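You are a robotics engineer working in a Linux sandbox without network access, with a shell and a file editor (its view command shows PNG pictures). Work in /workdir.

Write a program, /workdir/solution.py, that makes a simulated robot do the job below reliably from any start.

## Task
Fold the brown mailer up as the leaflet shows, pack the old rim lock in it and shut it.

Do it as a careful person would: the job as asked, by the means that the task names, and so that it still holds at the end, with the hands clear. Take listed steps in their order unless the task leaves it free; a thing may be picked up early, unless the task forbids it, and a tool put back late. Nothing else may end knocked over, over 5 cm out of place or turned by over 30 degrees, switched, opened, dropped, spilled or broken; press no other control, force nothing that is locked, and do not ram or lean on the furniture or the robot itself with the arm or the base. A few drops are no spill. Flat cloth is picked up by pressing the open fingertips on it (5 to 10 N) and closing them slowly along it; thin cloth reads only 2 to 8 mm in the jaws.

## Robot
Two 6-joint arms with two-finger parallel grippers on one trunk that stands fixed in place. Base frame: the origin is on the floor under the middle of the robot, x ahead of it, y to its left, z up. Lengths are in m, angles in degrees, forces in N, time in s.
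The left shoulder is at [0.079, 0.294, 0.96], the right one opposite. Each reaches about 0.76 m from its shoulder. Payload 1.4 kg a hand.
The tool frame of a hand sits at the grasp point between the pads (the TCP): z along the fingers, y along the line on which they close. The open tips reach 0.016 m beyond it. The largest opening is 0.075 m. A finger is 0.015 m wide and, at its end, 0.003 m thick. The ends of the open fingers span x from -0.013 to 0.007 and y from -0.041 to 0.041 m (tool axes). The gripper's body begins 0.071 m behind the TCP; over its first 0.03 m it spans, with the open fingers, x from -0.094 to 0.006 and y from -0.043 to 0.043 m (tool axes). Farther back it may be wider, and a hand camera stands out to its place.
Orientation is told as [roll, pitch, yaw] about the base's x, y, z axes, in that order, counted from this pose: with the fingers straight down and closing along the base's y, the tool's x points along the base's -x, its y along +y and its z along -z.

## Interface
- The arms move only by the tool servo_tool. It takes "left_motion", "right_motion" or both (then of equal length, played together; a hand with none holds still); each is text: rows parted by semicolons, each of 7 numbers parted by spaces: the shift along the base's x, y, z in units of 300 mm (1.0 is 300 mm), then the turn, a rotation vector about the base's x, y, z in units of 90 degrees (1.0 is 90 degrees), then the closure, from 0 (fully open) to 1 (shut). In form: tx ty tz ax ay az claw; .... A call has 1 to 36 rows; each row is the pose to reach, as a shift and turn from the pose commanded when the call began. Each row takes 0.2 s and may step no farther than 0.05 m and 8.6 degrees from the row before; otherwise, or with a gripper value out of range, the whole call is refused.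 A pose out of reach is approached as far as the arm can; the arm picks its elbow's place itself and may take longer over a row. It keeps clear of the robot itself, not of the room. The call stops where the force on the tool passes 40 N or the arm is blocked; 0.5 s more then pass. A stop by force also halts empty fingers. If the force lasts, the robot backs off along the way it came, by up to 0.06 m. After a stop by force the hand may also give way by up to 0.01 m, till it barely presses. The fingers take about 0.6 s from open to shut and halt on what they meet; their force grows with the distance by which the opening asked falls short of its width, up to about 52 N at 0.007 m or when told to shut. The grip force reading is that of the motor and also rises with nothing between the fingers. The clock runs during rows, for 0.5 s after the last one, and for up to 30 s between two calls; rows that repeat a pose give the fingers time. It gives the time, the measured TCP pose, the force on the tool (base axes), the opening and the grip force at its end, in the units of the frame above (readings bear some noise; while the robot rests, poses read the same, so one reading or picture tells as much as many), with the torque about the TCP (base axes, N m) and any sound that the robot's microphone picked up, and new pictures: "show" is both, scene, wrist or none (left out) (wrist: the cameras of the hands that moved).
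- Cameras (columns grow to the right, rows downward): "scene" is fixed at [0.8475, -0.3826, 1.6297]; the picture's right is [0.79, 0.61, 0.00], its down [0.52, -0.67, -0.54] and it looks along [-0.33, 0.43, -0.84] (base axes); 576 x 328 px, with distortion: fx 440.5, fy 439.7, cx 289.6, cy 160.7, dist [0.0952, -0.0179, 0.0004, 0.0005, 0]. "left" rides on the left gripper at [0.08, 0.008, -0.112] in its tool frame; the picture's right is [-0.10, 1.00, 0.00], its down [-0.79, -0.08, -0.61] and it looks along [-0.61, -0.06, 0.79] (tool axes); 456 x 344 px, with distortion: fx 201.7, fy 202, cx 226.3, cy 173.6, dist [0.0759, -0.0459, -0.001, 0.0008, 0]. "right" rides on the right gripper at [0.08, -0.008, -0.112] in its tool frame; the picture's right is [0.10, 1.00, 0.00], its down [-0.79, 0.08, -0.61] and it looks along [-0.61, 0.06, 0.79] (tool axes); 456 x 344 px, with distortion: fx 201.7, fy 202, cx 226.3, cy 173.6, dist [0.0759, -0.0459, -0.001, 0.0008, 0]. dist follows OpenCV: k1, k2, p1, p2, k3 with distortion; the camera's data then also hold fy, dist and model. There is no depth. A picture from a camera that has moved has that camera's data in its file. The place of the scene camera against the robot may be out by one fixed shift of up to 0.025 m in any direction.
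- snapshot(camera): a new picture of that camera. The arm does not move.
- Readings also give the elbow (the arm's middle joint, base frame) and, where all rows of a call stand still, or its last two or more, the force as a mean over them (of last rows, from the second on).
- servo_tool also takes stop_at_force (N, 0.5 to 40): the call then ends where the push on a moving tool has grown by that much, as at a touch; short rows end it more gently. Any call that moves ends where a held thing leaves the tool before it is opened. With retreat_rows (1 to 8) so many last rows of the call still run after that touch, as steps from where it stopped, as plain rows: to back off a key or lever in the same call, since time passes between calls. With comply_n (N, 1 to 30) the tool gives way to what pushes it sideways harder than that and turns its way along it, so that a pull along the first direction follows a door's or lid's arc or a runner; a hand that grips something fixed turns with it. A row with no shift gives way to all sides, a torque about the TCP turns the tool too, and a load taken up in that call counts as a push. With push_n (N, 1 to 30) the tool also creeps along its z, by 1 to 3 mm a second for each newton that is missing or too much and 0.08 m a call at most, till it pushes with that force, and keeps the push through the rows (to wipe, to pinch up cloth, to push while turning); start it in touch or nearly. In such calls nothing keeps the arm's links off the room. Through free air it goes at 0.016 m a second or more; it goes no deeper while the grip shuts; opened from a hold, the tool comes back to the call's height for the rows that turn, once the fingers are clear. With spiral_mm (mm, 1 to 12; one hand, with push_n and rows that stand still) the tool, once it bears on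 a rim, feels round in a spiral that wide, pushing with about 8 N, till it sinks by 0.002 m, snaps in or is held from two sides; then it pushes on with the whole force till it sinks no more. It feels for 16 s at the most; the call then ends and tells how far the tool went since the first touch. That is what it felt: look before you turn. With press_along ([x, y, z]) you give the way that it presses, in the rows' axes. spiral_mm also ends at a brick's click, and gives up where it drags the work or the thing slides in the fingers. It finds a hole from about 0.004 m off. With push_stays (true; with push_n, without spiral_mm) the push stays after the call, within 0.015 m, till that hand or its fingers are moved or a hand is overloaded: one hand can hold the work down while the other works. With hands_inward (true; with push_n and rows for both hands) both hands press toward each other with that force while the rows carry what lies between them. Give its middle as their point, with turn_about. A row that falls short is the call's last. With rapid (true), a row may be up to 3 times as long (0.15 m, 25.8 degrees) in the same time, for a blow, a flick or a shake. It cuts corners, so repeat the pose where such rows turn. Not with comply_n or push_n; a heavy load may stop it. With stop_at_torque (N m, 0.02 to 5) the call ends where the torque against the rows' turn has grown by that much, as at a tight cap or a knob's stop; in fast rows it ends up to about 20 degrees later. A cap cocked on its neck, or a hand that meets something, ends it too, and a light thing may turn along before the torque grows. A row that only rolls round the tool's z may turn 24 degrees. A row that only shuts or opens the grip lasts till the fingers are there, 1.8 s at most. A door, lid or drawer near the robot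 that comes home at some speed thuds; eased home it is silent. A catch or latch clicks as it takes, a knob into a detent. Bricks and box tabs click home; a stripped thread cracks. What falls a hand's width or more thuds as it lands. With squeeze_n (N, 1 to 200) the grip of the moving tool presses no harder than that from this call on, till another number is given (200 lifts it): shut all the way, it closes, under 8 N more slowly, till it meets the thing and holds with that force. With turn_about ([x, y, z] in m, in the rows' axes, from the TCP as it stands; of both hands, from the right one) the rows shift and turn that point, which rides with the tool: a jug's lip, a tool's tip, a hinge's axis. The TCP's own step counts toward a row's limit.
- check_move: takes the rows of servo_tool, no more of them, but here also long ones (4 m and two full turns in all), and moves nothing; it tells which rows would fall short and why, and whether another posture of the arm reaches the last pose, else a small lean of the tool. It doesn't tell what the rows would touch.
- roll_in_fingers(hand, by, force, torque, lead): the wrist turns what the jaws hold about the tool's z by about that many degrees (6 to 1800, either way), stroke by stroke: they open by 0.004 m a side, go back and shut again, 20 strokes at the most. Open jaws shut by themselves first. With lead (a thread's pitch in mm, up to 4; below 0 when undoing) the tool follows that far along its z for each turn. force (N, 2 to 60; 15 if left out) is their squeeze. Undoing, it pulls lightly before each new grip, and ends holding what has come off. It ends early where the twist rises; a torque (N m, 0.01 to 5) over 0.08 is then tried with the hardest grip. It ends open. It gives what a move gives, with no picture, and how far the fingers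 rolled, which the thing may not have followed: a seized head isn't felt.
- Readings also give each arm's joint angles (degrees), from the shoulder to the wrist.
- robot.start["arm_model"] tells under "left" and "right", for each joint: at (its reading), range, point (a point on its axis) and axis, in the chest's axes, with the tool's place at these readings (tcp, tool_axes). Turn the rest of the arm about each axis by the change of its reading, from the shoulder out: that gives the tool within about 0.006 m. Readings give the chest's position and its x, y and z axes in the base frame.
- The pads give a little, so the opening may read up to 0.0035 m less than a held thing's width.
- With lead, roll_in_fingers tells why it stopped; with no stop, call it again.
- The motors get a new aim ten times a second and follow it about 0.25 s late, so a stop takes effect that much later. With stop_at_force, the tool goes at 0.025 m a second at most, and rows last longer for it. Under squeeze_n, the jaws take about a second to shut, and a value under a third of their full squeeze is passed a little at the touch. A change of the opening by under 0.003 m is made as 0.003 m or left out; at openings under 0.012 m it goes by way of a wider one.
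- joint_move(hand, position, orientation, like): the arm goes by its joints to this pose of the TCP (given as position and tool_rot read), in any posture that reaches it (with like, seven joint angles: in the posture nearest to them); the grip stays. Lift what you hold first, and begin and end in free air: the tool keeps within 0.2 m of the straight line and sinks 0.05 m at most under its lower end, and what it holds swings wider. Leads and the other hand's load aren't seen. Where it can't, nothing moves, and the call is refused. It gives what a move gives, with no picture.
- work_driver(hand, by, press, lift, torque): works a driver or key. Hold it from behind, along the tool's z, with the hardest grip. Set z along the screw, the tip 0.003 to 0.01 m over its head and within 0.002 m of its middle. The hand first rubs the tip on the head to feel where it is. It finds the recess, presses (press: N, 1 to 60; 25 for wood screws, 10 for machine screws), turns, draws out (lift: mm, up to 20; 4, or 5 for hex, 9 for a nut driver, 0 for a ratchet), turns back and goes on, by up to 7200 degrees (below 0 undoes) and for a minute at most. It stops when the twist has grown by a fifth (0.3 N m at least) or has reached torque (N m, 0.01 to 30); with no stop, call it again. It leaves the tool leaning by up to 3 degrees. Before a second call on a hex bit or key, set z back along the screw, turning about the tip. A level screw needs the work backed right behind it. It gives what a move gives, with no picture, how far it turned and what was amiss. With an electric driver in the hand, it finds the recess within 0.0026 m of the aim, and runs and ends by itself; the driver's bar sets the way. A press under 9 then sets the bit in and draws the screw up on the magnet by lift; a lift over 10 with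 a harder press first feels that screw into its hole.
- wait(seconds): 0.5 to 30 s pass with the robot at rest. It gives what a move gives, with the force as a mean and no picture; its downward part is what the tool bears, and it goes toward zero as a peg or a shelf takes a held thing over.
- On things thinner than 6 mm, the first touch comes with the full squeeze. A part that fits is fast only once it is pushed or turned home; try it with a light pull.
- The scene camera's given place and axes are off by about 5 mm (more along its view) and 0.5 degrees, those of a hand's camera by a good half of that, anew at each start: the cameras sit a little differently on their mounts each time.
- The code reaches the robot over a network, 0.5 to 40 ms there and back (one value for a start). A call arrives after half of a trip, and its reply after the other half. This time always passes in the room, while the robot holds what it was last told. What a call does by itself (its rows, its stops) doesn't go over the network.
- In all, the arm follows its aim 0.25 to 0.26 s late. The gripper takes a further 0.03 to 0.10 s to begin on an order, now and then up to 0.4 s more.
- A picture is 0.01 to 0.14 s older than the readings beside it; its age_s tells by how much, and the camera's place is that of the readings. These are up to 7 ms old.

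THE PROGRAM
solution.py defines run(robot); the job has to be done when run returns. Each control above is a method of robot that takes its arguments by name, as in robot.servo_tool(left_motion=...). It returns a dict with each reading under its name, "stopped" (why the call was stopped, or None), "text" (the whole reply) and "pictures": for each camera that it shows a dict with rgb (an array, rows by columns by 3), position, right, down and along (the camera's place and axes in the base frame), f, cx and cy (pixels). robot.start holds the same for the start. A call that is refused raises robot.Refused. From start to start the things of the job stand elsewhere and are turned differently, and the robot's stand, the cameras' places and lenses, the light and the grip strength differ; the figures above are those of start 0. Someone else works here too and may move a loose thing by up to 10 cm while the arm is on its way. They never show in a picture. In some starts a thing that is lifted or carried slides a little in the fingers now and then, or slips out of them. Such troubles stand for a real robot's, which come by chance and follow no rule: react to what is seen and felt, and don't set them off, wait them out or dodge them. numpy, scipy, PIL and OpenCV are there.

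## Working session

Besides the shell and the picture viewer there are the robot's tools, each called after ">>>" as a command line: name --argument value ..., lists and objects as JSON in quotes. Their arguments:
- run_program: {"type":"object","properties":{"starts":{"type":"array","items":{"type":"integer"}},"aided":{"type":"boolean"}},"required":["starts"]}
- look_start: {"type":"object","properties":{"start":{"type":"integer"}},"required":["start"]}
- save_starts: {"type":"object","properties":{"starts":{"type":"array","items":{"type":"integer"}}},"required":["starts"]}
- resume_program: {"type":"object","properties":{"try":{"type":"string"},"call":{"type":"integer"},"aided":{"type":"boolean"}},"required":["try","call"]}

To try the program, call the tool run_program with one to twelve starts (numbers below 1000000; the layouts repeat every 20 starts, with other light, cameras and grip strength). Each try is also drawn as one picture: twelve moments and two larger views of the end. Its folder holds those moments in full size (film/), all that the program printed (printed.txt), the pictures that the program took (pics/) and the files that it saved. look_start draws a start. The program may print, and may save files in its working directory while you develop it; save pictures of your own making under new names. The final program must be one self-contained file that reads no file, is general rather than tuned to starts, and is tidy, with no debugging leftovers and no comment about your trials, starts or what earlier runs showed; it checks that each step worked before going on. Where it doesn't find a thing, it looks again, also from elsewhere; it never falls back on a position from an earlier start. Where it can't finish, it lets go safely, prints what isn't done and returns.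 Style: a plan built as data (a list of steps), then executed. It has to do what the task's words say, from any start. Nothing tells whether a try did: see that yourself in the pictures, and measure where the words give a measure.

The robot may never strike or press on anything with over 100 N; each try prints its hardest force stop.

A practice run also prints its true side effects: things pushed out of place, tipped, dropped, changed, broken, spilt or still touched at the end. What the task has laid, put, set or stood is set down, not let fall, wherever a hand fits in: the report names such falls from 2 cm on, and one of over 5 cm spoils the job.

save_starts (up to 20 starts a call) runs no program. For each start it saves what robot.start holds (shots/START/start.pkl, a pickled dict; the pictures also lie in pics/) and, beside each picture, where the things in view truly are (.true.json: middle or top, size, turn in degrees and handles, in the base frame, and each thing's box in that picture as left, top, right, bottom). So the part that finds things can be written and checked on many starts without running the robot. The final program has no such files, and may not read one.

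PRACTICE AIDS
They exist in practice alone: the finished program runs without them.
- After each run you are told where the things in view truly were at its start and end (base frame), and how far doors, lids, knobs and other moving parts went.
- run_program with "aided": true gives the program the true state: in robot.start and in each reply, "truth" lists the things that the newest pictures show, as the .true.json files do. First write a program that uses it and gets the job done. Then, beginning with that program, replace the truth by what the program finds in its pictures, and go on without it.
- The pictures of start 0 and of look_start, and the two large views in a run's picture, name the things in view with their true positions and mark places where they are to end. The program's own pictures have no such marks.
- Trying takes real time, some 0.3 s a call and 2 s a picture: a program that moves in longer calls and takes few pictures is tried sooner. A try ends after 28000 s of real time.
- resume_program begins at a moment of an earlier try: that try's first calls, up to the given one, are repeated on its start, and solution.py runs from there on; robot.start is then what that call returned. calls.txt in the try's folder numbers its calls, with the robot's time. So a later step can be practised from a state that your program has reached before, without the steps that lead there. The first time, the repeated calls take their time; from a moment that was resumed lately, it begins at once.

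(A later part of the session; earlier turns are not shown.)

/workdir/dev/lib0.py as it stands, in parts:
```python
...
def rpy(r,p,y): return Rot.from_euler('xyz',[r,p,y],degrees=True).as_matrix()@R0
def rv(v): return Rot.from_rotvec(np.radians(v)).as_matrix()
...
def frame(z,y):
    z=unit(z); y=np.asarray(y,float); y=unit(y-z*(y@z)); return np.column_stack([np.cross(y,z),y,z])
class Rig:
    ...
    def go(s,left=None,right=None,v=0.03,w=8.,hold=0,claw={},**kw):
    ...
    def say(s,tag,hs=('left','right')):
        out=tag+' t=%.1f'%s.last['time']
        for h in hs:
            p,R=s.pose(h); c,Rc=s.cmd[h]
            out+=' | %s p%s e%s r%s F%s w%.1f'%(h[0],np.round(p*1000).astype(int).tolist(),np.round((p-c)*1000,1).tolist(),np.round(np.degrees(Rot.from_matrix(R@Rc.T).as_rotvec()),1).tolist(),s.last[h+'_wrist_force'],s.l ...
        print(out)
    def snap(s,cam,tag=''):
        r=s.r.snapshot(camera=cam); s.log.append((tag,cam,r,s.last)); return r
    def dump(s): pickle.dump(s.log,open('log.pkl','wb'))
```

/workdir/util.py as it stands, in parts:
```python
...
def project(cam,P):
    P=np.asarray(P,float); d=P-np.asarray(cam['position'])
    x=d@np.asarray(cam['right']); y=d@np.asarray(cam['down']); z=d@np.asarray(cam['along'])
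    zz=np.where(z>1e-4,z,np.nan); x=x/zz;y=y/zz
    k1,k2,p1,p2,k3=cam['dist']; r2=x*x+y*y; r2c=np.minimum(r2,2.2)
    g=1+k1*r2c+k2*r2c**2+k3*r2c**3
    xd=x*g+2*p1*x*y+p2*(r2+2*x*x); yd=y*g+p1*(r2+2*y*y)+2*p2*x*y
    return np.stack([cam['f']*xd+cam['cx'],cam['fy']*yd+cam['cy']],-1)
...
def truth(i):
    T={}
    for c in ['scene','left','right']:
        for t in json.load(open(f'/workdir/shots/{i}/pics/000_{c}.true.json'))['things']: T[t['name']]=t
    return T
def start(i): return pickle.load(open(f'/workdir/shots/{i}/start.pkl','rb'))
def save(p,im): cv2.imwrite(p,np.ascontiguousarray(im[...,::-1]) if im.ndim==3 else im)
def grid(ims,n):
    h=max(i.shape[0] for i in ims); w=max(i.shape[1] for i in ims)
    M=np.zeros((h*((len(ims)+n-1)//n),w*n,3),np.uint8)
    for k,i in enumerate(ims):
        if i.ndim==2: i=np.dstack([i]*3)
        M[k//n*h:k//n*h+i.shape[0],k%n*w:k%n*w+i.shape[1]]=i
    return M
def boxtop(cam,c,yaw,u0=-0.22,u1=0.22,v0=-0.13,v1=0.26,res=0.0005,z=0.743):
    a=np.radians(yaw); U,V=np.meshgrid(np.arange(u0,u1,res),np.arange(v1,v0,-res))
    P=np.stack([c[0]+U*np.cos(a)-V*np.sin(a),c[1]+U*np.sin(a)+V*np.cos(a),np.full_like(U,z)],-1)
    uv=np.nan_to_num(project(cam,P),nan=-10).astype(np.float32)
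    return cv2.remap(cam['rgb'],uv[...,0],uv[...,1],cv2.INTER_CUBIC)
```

View /workdir/v/a.png

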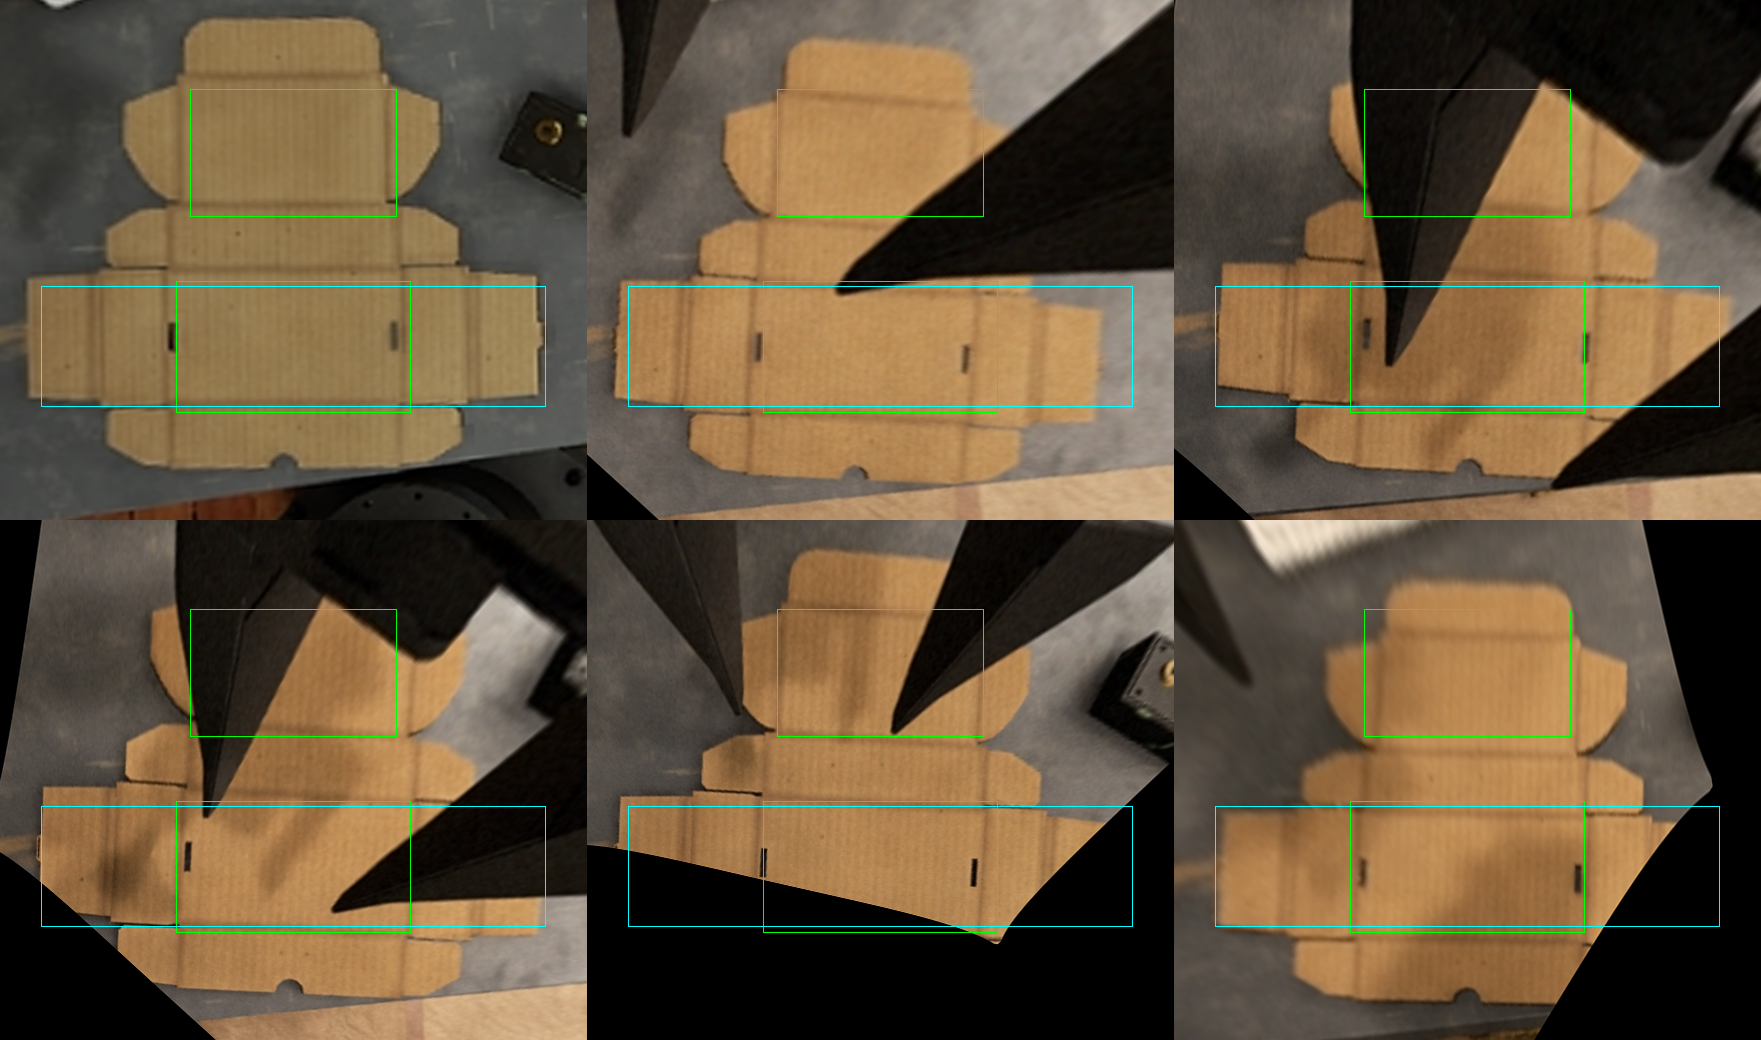

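```bash
cd /workdir; cat > t1.py <<'EOF'
from util import *
acc={}; poses={}
for i in range(20):
    T=truth(i); m=T['brown mailer']; c=np.array(m['centre']); a=np.radians(m['yaw'])
    u=np.array([np.cos(a),np.sin(a),0]); v=np.array([-np.sin(a),np.cos(a),0])
    # refine yaw with the centres
    num=den=0
    for k,t in T.items():
        d=np.array(t.get('centre',c))-c
        if 'inner wall' in k or 'outer wall' in k or 'wall top' in k: num+=(d@u)*(d@v); den+=(d@u)**2
        if k.endswith(('lid','tuck flap','back wall','front wall')): num-=(d@u)*(d@v); den+=(d@v)**2
    a+=num/den; poses[i]=(c,np.degrees(a))
    u=np.array([np.cos(a),np.sin(a),0]); v=np.array([-np.sin(a),np.cos(a),0])
    f=lambda p:[(np.array(p)-c)@u*1000,(np.array(p)-c)@v*1000]
    for k,t in T.items():
        if 'pivot' in t: acc.setdefault(k,[]).append(f(t['centre'])+f(t['pivot'])+(f(t['handles'][0]) if 'handles' in t else [0,0]))
for k,x in sorted(acc.items()): print(k[13:].ljust(20),len(x),np.round(np.mean(x,0),1))
pickle.dump(poses,open('poses.pkl','wb'))
def feat(im):
    f=im.astype(np.float32)+8; return cv2.GaussianBlur(np.clip((f[...,0]-f[...,2])/(f[...,0]+f[...,2]),0.05,0.25),(0,0),2)
ref=None; S=[]
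for i in (0,1,2,3,6,7,9,15,13):
    c,y=poses[i]; im=boxtop(start(i)['pictures']['scene'],c,y,res=0.00025*2)
    if ref is None: ref=feat(im); S.append(im.astype(np.float32)); continue
    W=np.eye(3,dtype=np.float32)
    for s in (12,4,1):
        _,W=cv2.findTransformECC(cv2.GaussianBlur(ref,(0,0),s),cv2.GaussianBlur(feat(im),(0,0),s),W,cv2.MOTION_HOMOGRAPHY,(3,60,1e-6))
    S.append(cv2.warpPerspective(im,W,im.shape[1::-1],flags=cv2.INTER_CUBIC|cv2.WARP_INVERSE_MAP).astype(np.float32))
M=np.mean(S,0); np.save('avg.npy',M)
save('v/a.png',cv2.resize(np.clip(M*1.2,0,255).astype(np.uint8),None,fx=2,fy=2,interpolation=cv2.INTER_CUBIC))
EOF
python3 t1.py
```

```text
back wall            20 [-0.1 73.8  0.  49.6  0.   0. ]
front wall           20 [  0.  -72.9  -0.  -49.5   0.    0. ]
left back ear        20 [-106.    72.3  -85.    74.4 -122.4   68.3]
left front ear       14 [-106.2  -72.   -84.9  -74.  -122.4  -68.2]
left inner wall      16 [-1.664e+02  1.000e-01 -1.431e+02  1.000e-01 -1.822e+02  1.000e-01]
left lid wing        19 [ -94.2  146.5  -77.1  143.9 -108.1  157.1]
left outer wall      20 [-1.125e+02  2.000e-01 -8.830e+01  1.000e-01  0.000e+00  0.000e+00]
left wall top        18 [-1.398e+02 -1.000e-01 -1.364e+02 -1.000e-01  0.000e+00  0.000e+00]
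lid                  19 [ -0.  145.6  -0.2  97.6   0.    0. ]
right back ear       18 [105.9  72.3  84.9  74.3 122.3  68.3]
right front ear      13 [106.1 -72.   85.  -74.  122.5 -68. ]
right inner wall     6 [1.660e+02 0.000e+00 1.428e+02 3.000e-01 1.822e+02 1.000e-01]
right lid wing       11 [ 93.9 146.5  77.  143.8 107.8 157. ]
right outer wall     19 [112.5   0.2  88.2   0.2   0.    0. ]
right wall top       9 [139.6   0.2 136.4   0.2   0.    0. ]
tuck flap            15 [ 2.000e-01  2.137e+02  0.000e+00  1.931e+02 -0.000e+00  2.263e+02]
```

View /workdir/v/a.png

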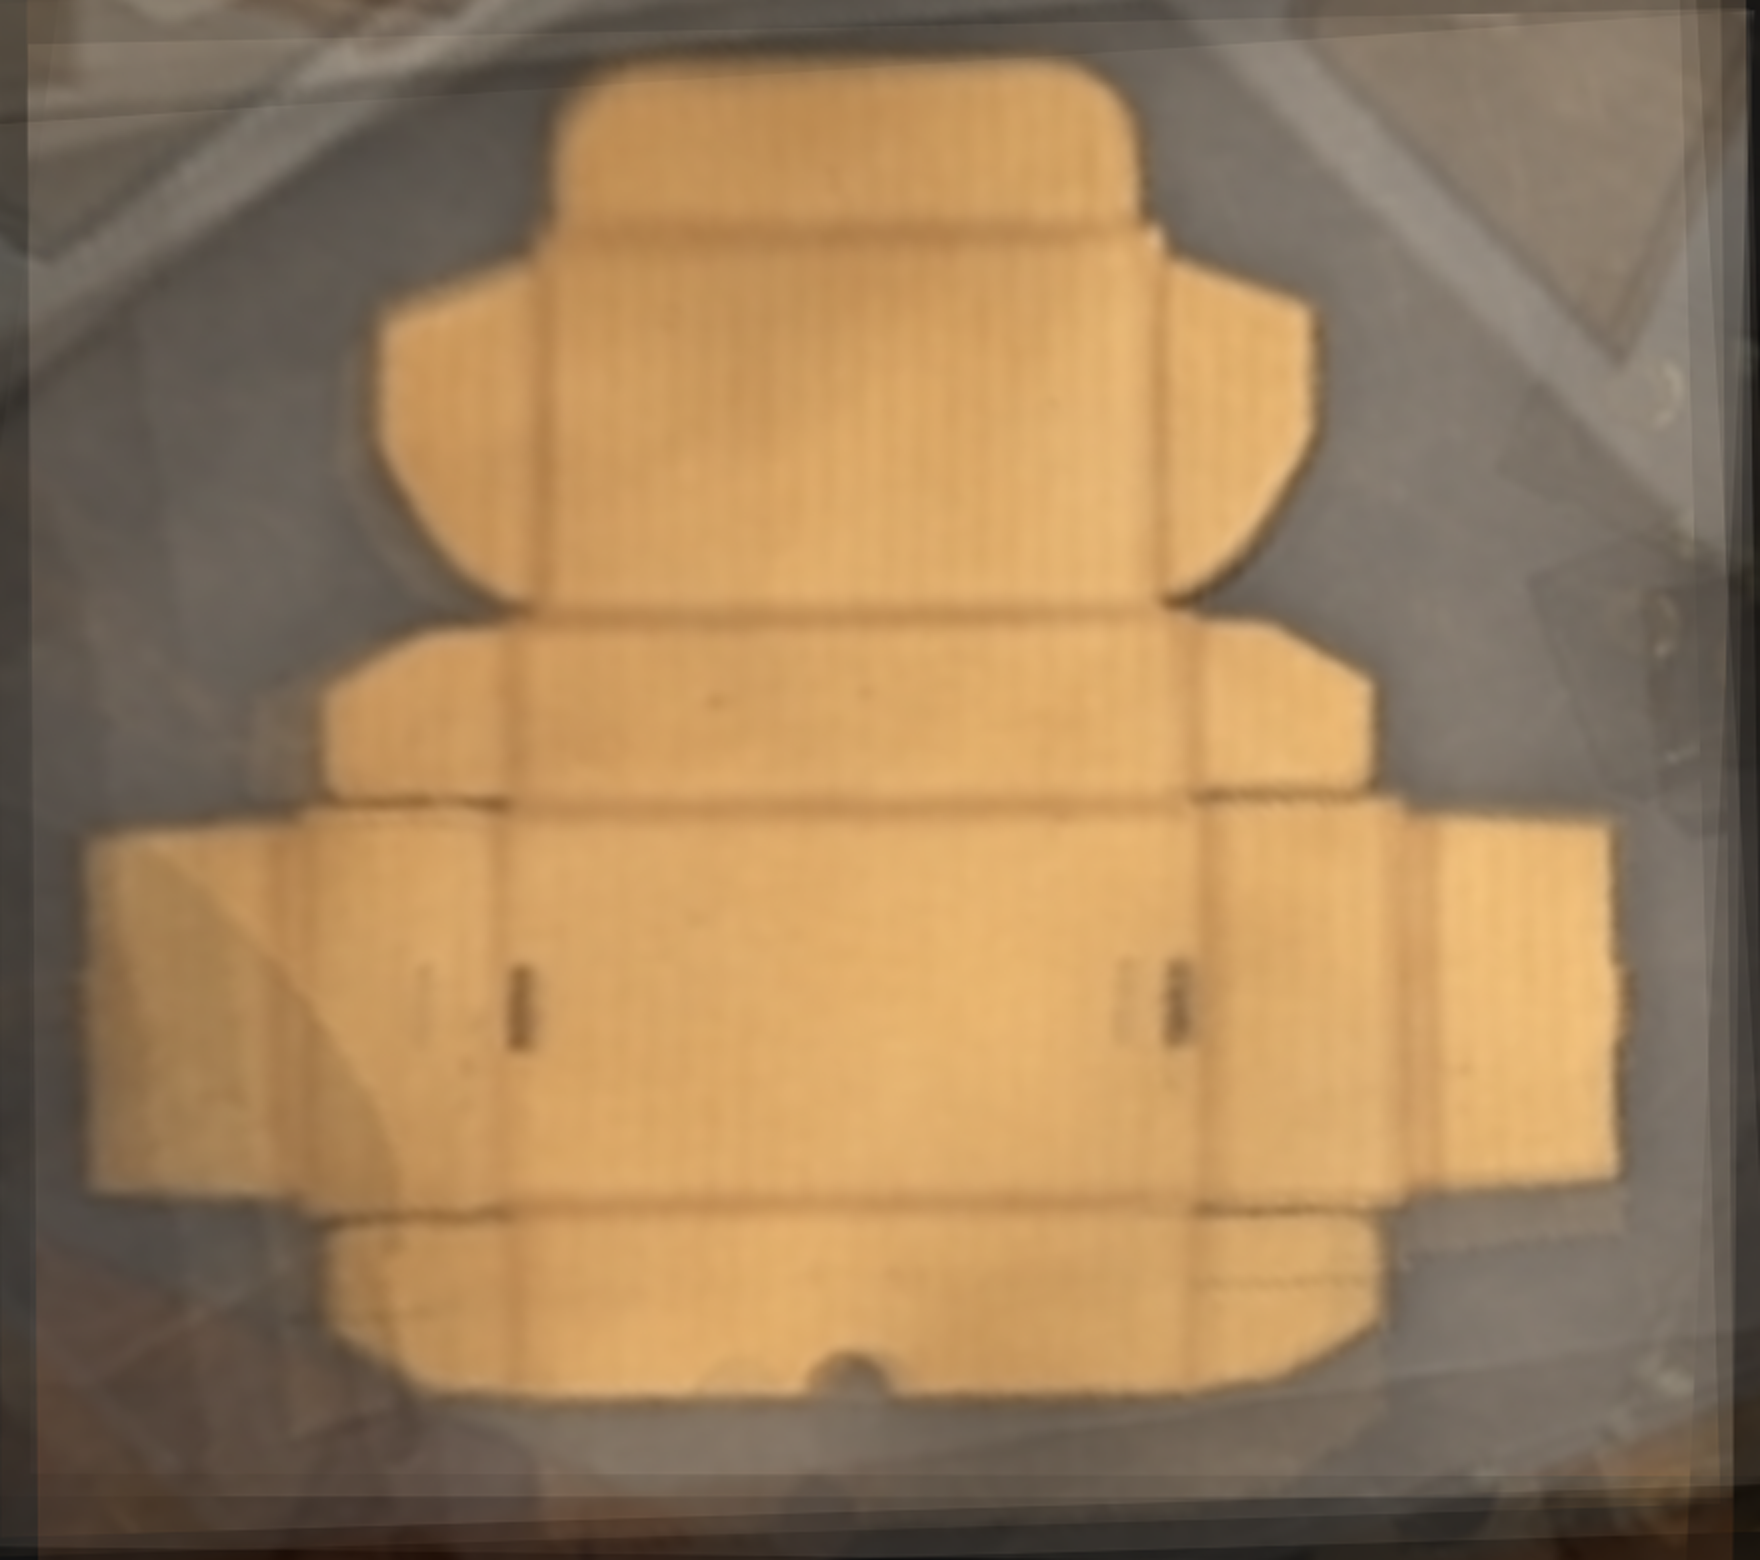

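```bash
cd /workdir; cat > dev/kin.py <<'EOF'
SIDE={'left':1,'right':-1}
QLIM=np.array([[-148,173],[-88,118],[2,175],[-88,88],[2,178],[-118,118]],float)
def Rz(a): c,s=math.cos(a),math.sin(a); return np.array([[c,-s,0],[s,c,0],[0,0,1.]])
def Ry(a): c,s=math.cos(a),math.sin(a); return np.array([[c,0,s],[0,1.,0],[-s,0,c]])
def Rx(a): c,s=math.cos(a),math.sin(a); return np.array([[1.,0,0],[0,c,-s],[0,s,c]])
L1,L2,L3,A2=0.2639,0.2523,0.074,math.radians(13.77)
WR=np.array([-0.0442,0,-0.1662])
def chain(h,q):
    s=SIDE[h]; q=np.radians(q); A=Rz(-s*q[0]); b=np.array([0.06,0.3*s,0.96])
    p2=b+A@[0.02,0,0]; p3=p2+A@Ry(q[1])@[0,0,L1]; p4=p3+A@Ry(q[1]+q[2]-A2)@[0,0,L2]
    B=A@Ry(q[1]+q[2]+q[3]); W=p4+B@[0,0,L3]
    C=B@Rx(-s*(q[4]-np.pi/2)); R=C@Rz(-s*q[5])
    return W-R@WR,R,np.array([b,p2,p3,p4,W,W]),np.array([[0,0,-s],A[:,1],A[:,1],A[:,1],-s*B[:,0],-s*C[:,2]])
def fk(h,q): return chain(h,q)[:2]
def ik(h,p,R):
    s=SIDE[h]; W=p+R@WR-[0.06,0.3*s,0.96]; az=math.atan2(W[1],W[0]); M=Rz(-az)@R
    pit=math.atan2(M[0,2],M[2,2])%(2*np.pi); N=Ry(-pit)@M
    a5=math.atan2(-N[1,2],N[2,2]); K=Rx(-a5)@N; a6=math.atan2(K[1,0],K[0,0])
    r=math.hypot(W[0],W[1])-0.02-L3*math.sin(pit); z=W[2]-L3*math.cos(pit); d=math.hypot(r,z)
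    c=(d*d-L1*L1-L2*L2)/(2*L1*L2); e=math.acos(max(-1,min(1,c)))
    q2=math.atan2(r,z)-math.atan2(L2*math.sin(e),L1+L2*math.cos(e)); q3=e+A2
    return np.degrees([-s*az,q2,q3,pit-q2-q3,np.pi/2-s*a5,-s*a6]),L1+L2-d
def joints(r,h): return np.delete(np.array(r[h+'_joint angles'],float),2)
EOF
cat dev/lib0.py dev/kin.py > k.py; python3 -c "
from k import *
L=pickle.load(open('runs/002_start0/log.pkl','rb'))
for t,c,r,l in L[::2]:
  for h in SIDE:
    q=joints(l,h); p,R=fk(h,q); Rm=rpy(*l[h+'_tool_rot'])
    print(h,np.round((p-l[h+'_position'])*1000,1),np.round(np.degrees(Rot.from_matrix(R@Rm.T).as_rotvec()),1),np.round(ik(h,np.array(l[h+'_position']),Rm)[0]-q,1))
"
```

```text
left [-0.2 -0.2  0.3] [ 0.  0. -0.] [-0.  -0.   0.1 -0.1 -0.  -0. ]
right [ 0.1  0.  -0. ] [-0.   0.   0.1] [-0.  -0.   0.  -0.  -0.   0.1]
left [-0.2  0.  -0.1] [0. 0. 0.] [-0.  0. -0. -0. -0. -0.]
right [ 0.1 -0.1 -0. ] [-0.  0. -0.] [-0.  -0.1  0.  -0.  -0.  -0. ]
left [-0.7  0.1 -0.1] [ 0.1  0.1 -0.1] [-0.1  0.  -0.1 -0.  -0.   0. ]
right [-0.2 -0.6 -0.1] [-0.1  0.1 -0. ] [ 0.1  0.  -0.  -0.1 -0.   0. ]
left [ 0.1  0.1 -0.2] [-0. -0.  0.] [ 0.   0.  -0.1  0.1  0.   0. ]
right [-0.1 -0.6 -0.2] [-0.1  0.  -0.1] [ 0.   0.  -0.1 -0.  -0.1  0. ]
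left [-0.3  0.   0. ] [ 0. -0.  0.] [-0.   0.1 -0.1  0.  -0.  -0. ]
right [ 0.1 -0.5 -0.3] [-0. -0. -0.] [ 0.1  0.  -0.1  0.  -0.   0.1]
left [ 0.1  0.3 -0.1] [ 0.  -0.1 -0. ] [ 0.   0.  -0.1  0.1 -0.1  0. ]
right [ 0.5 -0.3  0. ] [ 0. -0.  0.] [ 0.1 -0.   0.  -0.   0.   0.1]
left [ 0.1  0.3 -0.1] [ 0.  -0.1 -0. ] [ 0.   0.  -0.1  0.1 -0.1  0. ]
right [ 0.5 -0.3  0. ] [ 0. -0.  0.] [ 0.1 -0.   0.  -0.   0.   0.1]
```

```bash
cd /workdir; cat > dev/e2.py <<'EOF'
def ok(h,p,R,m=8):
    q,sl=ik(h,np.array(p),R); return sl>0.01 and np.all(q>QLIM[:,0]+m) and np.all(q<QLIM[:,1]-m)
def run(robot):
    g=Rig(robot); rng=np.random.default_rng(1)
    T={t['name']:t for t in robot.start['truth']}; c=np.array(T['brown mailer']['centre'])
    park={'left':([0.22,0.42,1.0],rpy(0,0,0)),'right':([0.25,-0.42,1.0],rpy(0,0,0))}
    for h in ('left','right'):
        g.go(**{'right' if h=='left' else 'left':park['right' if h=='left' else 'left']})
        n=0
        while n<26:
            R=rv([rng.uniform(-35,35),rng.uniform(-35,20),0])@rpy(0,0,rng.uniform(-130,130))
            p=c+[0,0,rng.uniform(0.07,0.16)]; p=p-R[:,2]*rng.uniform(0,0.03)-R[:,0]*0.05+np.r_[rng.normal(0,0.025,2),0]
            if not ok(h,p,R) or (p+R@[0.08,0,-0.112])[2]<0.86: continue
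            if np.degrees(Rot.from_matrix(R@g.cmd[h][1].T).magnitude())>110: continue
            if abs(ik(h,p,R)[0][5]-joints(g.last,h)[5])>120: continue
            g.go(**{h:(p,R)},hold=1,claw={h:n%2}); g.say('c',[h]); g.snap(h,'cal'); n+=1
        g.go(**{h:(g.cmd[h][0]+[0,0,0.08],g.cmd[h][1])},claw={h:0}); g.go(**{h:[park[h]]})
    Rr=frame([0,1,-0.35],[0,-0.35,-1])
    for R in (Rr,Rr@Rz(np.pi)): print(ik('right',np.array([0.3,-0.02,0.96]),R))
    g.go(left=([0.33,0.13,0.9],rpy(0,0,0)))
    Rr=rv([65,0,0])@rpy(0,0,0)
    g.go(right=([0.39,-0.02,0.96],Rr)); g.say('r')
    for yaw,cl in ((0,0),(45,0),(90,0),(90,1),(45,1),(-45,1),(-90,1),(-90,0)):
        g.go(left=([0.33,0.13,0.9],rpy(0,0,yaw)),claw={'left':cl},hold=3); g.snap('right','grip')
    g.dump()
EOF
cat dev/lib0.py dev/kin.py dev/e2.py > solution.py
```

```text
(no output)
```

>>> run_program --starts '[3]' --aided true

```text
start 3: the program ran to its end; ended at 155 s after 128 calls; force stops 0; side effects: none; picture: runs/003_start3/film.png
truly, at the start (base frame, m): brown mailer middle [0.392, -0.008, 0.741], turned -16.0 degrees; old rim lock middle [0.588, -0.172, 0.75], turned 35.0 degrees; brown mailer inside top [0.393, -0.004, 0.743], turned -16.0 degrees; brown mailer front wall middle [0.373, -0.078, 0.741], turned to 0.0 degrees (shut 90.0, open 0.0); brown mailer left back ear middle [0.31, 0.09, 0.741], turned to 0.0 degrees (shut 90.0, open 0.0); brown mailer left inner wall middle [0.232, 0.037, 0.741], turned to 0.0 degrees (shut 90.0, open 0.0); brown mailer left wall top middle [0.258, 0.03, 0.741], turned to -0.0 degrees (shut 90.0, open 0.0); brown mailer left outer wall middle [0.284, 0.023, 0.741], turned to -0.0 degrees (shut 90.0, open 0.0); brown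 mailer left front ear middle [0.271, -0.048, 0.741], turned to -0.0 degrees (shut 90.0, open 0.0); brown mailer right front ear middle [0.475, -0.106, 0.741], turned to -0.0 degrees (shut 90.0, open 0.0); brown mailer left lid wing middle [0.341, 0.159, 0.741], turned to 0.0 degrees (shut 90.0, open 0.0); brown mailer back wall middle [0.412, 0.063, 0.741], turned to -0.0 degrees (shut 90.0, open 0.0); brown mailer lid middle [0.432, 0.132, 0.741], turned to -0.0 degrees (shut 90.0, open 0.0); brown mailer right outer wall middle [0.501, -0.038, 0.741], turned to -0.0 degrees (shut 90.0, open 0.0); brown mailer right wall top middle [0.527, -0.045, 0.741], turned to 0.0 degrees (shut 90.0, open 0.0); brown mailer tuck flap middle [0.45, 0.198, 0.741], turned to -0.0 degrees (shut 90.0, open 0.0)
truly, at the end (base frame, m): brown mailer middle [0.392, -0.008, 0.741], turned -16.0 degrees; old rim lock middle [0.588, -0.172, 0.75], turned 35.0 degrees; brown mailer inside top [0.393, -0.004, 0.743], turned -16.0 degrees; brown mailer left lid wing middle [0.341, 0.159, 0.741], turned to 0.0 degrees (shut 90.0, open 0.0); brown mailer left back ear middle [0.31, 0.09, 0.741], turned to 0.0 degrees (shut 90.0, open 0.0); brown mailer lid middle [0.432, 0.132, 0.741], turned to -0.0 degrees (shut 90.0, open 0.0); brown mailer back wall middle [0.412, 0.063, 0.741], turned to -0.0 degrees (shut 90.0, open 0.0); brown mailer front wall middle [0.373, -0.078, 0.741], turned to 0.0 degrees (shut 90.0, open 0.0); brown mailer left outer wall middle [0.284, 0.023, 0.741], turned to -0.0 degrees (shut 90.0, open 0.0); brown mailer left wall top middle [0.258, 0.03, 0.741], turned to -0.0 degrees (shut 90.0, open 0.0); brown mailer tuck flap middle [0.45, 0.198, 0.741], turned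 to -0.0 degrees (shut 90.0, open 0.0); brown mailer left inner wall middle [0.232, 0.037, 0.741], turned to 0.0 degrees (shut 90.0, open 0.0); brown mailer right outer wall middle [0.501, -0.038, 0.741], turned to -0.0 degrees (shut 90.0, open 0.0); brown mailer right front ear middle [0.475, -0.106, 0.741], turned to -0.0 degrees (shut 90.0, open 0.0); brown mailer left front ear middle [0.271, -0.048, 0.741], turned to -0.0 degrees (shut 90.0, open 0.0); brown mailer right back ear middle [0.514, 0.033, 0.741], turned to 0.0 degrees (shut 90.0, open 0.0)
truly, parts that move: brown mailer front wall turns from 90 (shut) to 0 (open) degrees: 0 at the start, 0 to 0 on the way, 0 at the end; brown mailer left back ear turns from 90 (shut) to 0 (open) degrees: 0 at the start, 0 to 0 on the way, 0 at the end; brown mailer left inner wall turns from 90 (shut) to 0 (open) degrees: 0 at the start, 0 to 0 on the way, 0 at the end; brown mailer left wall top turns from 90 (shut) to 0 (open) degrees: -0 at the start, -0 to -0 on the way, -0 at the end; brown mailer left outer wall turns from 90 (shut) to 0 (open) degrees: -0 at the start, -0 to -0 on the way, -0 at the end; brown mailer left front ear turns from 90 (shut) to 0 (open) degrees: -0 at the start, -0 to -0 on the way, -0 at the end; brown mailer right front ear turns from 90 (shut) to 0 (open) degrees: -0 at the start, -0 to -0 on the way, -0 at the end; brown mailer left lid wing turns from 90 (shut) to 0 (open) degrees: 0 at the start, 0 to 0 on the way, 0 at the end
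5] r[-0.7, 0.4, -0.4] F[1.1, 2.9, 0.1] w0.0
c t=78.6 | r p[379, 40, 898] e[0.8, 2.4, -4.5] r[-0.1, -0.2, -0.3] F[2.5, 4.8, -0.3] w75.0
c t=81.6 | r p[460, 6, 903] e[-1.2, -0.8, 2.6] r[-0.0, -0.4, 0.5] F[-4.1, -3.3, 0.3] w0.0
c t=84.0 | r p[408, 19, 947] e[-1.1, -0.1, 2.1] r[-0.1, -0.5, -0.1] F[-5.7, -3.0, -2.4] w74.5
c t=86.0 | r p[420, 29, 878] e[1.5, 0.3, 4.0] r[0.8, -0.5, 0.2] F[-3.7, -3.6, -1.5] w0.0
c t=88.0 | r p[463, -42, 844] e[-1.1, -0.2, -5.5] r[-0.5, 0.5, 0.3] F[10.5, 4.9, -0.1] w74.6
c t=90.8 | r p[368, -55, 859] e[0.4, -0.0, -2.2] r[0.1, 0.4, 0.4] F[-0.1, -0.2, -1.5] w0.0
c t=93.3 | r p[363, -41, 821] e[-1.8, -0.8, 0.5] r[-0.2, 0.1, -0.2] F[-4.9, -0.6, 1.0] w74.6
c t=96.0 | r p[402, -76, 896] e[-0.9, -0.5, 2.3] r[0.5, -0.1, 0.1] F[-7.3, -5.5, -1.7] w0.0
c t=97.3 | r p[419, -48, 833] e[-0.7, 0.8, -4.2] r[-0.6, 0.4, 0.2] F[3.2, 2.2, -0.7] w75.0
c t=98.8 | r p[433, -40, 894] e[-1.7, 0.1, 3.2] r[0.1, -0.5, 0.0] F[-7.7, -3.6, -1.5] w0.0
c t=100.3 | r p[409, -53, 849] e[-0.8, -1.3, -3.4] r[-0.1, 0.6, -0.4] F[4.0, 2.5, -0.3] w74.6
c t=102.5 | r p[357, -76, 881] e[0.6, 0.8, -1.1] r[-0.4, 0.6, -0.1] F[2.7, 2.0, -0.1] w0.0
c t=104.3 | r p[414, -26, 893] e[0.2, -1.8, 2.5] r[0.6, 0.2, 0.3] F[-2.7, -4.2, -1.3] w74.6
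c t=106.1 | r p[424, -79, 886] e[0.1, -0.8, -5.0] r[-1.0, 0.2, 0.1] F[5.2, 2.0, -0.4] w0.0
c t=108.3 | r p[414, -38, 883] e[0.5, -0.7, 2.1] r[0.9, -0.2, -0.4] F[-6.3, -6.1, -2.1] w75.0
c t=110.3 | r p[404, -39, 879] e[-1.0, 1.9, -2.8] r[-0.5, 0.4, 0.0] F[5.2, 3.3, -1.1] w0.0
c t=112.9 | r p[398, -78, 881] e[-1.1, -0.4, 1.6] r[-0.1, -0.7, 0.3] F[-1.9, 0.2, 1.1] w74.8
c t=114.5 | r p[399, -56, 836] e[1.0, -0.0, 4.6] r[0.7, -0.5, 0.2] F[-4.7, -3.0, -0.1] w0.0
c t=117.5 | r p[416, 0, 853] e[-1.2, -3.0, -0.5] r[-0.5, 0.4, -0.4] F[-3.7, -1.3, -1.1] w75.0
c t=120.1 | r p[342, 34, 908] e[-0.5, -0.3, -4.8] r[-0.4, 0.9, -0.4] F[-0.6, -0.3, -2.0] w0.0
c t=123.5 | r p[430, -25, 894] e[-1.3, 1.8, 2.8] r[0.4, -0.0, 0.8] F[-4.2, -4.1, -0.7] w74.6
c t=126.1 | r p[498, -82, 894] e[-0.0, -0.4, 2.7] r[-0.5, -0.4, -0.1] F[-11.6, -1.5, -1.0] w0.0
(array([  32.16413519,   -9.00971107,  153.64831103,  -21.31501905,
         36.96517363, -117.71368798]), 0.3387992418296152)
(array([ 23.42485809,   8.07460503, 134.3173703 , -11.03124572,
        29.99515747,  52.67495015]), 0.2600401799875756)
r t=136.9 | l p[329, 132, 895] e[-1.1, 2.1, -4.7] r[-0.7, 0.3, 0.2] F[-2.8, 2.5, 0.6] w75.0 | r p[391, -20, 926] e[0.6, -0.1, -33.9] r[-0.3, -0.6, -0.5] F[-4.9, -1.3, 2.1] w74.6
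```

```bash
cd /workdir; python3 -c "
from util import *
L=pickle.load(open('runs/003_start3/log.pkl','rb'))
ims=[np.clip((r['pictures'][c]['rgb']/255.)**0.6*255,0,255).astype(np.uint8) for t,c,r,l in L if t=='grip']
save('v/a.png',grid(ims,4))
"
```

```text
(no output)
```

View /workdir/v/a.png

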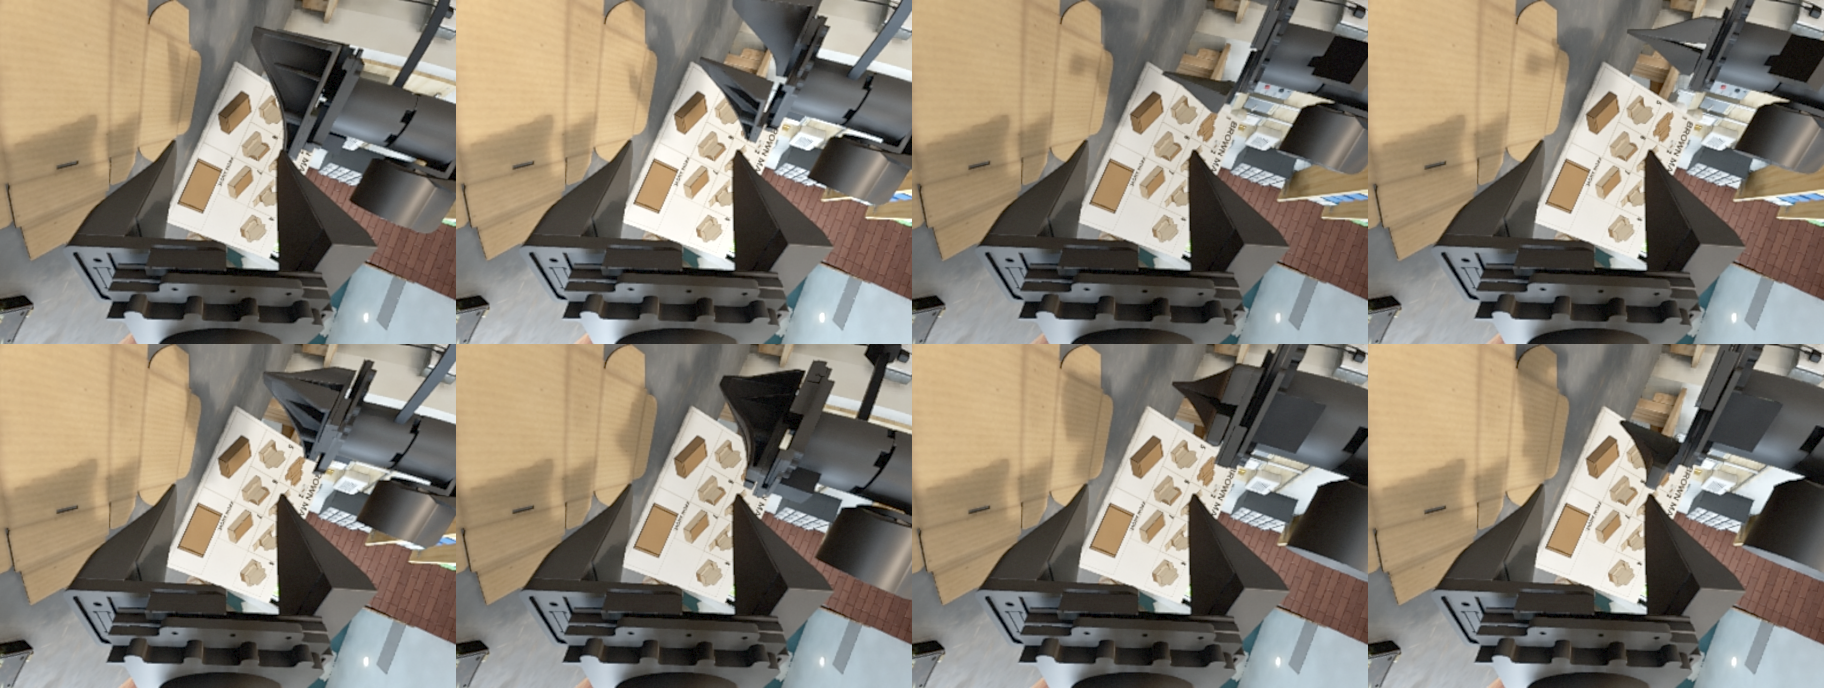

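```bash
cd /workdir; cat > t2.py <<'EOF'
from util import *
from k import *
L=[x for x in pickle.load(open('runs/003_start3/log.pkl','rb')) if x[0]=='grip']
def plane(k,ax,off,a0,a1,z0=-0.2,z1=0.04,res=0.0003):
    t,c,r,l=L[k]; cam=r['pictures'][c]; p=np.array(l['left_position']); R=rpy(*l['left_tool_rot'])
    A,Z=np.meshgrid(np.arange(a0,a1,res),np.arange(z0,z1,res)); O=np.full_like(A,off)
    P=np.stack([A,O,Z] if ax==0 else [O,A,Z],-1)@R.T+p
    uv=np.nan_to_num(project(cam,P),nan=-10).astype(np.float32)
    im=cv2.remap(cam['rgb'],uv[...,0],uv[...,1],cv2.INTER_CUBIC); im=np.clip((im/255.)**0.55*255,0,255).astype(np.uint8)
    for a in np.arange(-0.2,0.2,0.02):
        cv2.line(im,(int((a-a0)/res),0),(int((a-a0)/res),2000),(0,255,0) if abs(a)<1e-6 else (0,120,255),1)
        cv2.line(im,(0,int((a-z0)/res)),(2000,int((a-z0)/res)),(0,255,0) if abs(a)<1e-6 else (0,120,255),1)
    print(k,R.T@(cam['position']-p))
    return im
ims=[plane(0,0,-0.04,-0.12,0.1),plane(3,1,0.0,-0.07,0.07),plane(6,1,-0.03,-0.07,0.07)]
save('v/a.png',np.hstack(ims))
EOF
python3 t2.py
```

```text
0 [ 0.0208578  -0.2563636  -0.06666473]
3 [ 0.25437436  0.0204766  -0.07398218]
6 [-0.25467618 -0.02484937 -0.07407834]
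```

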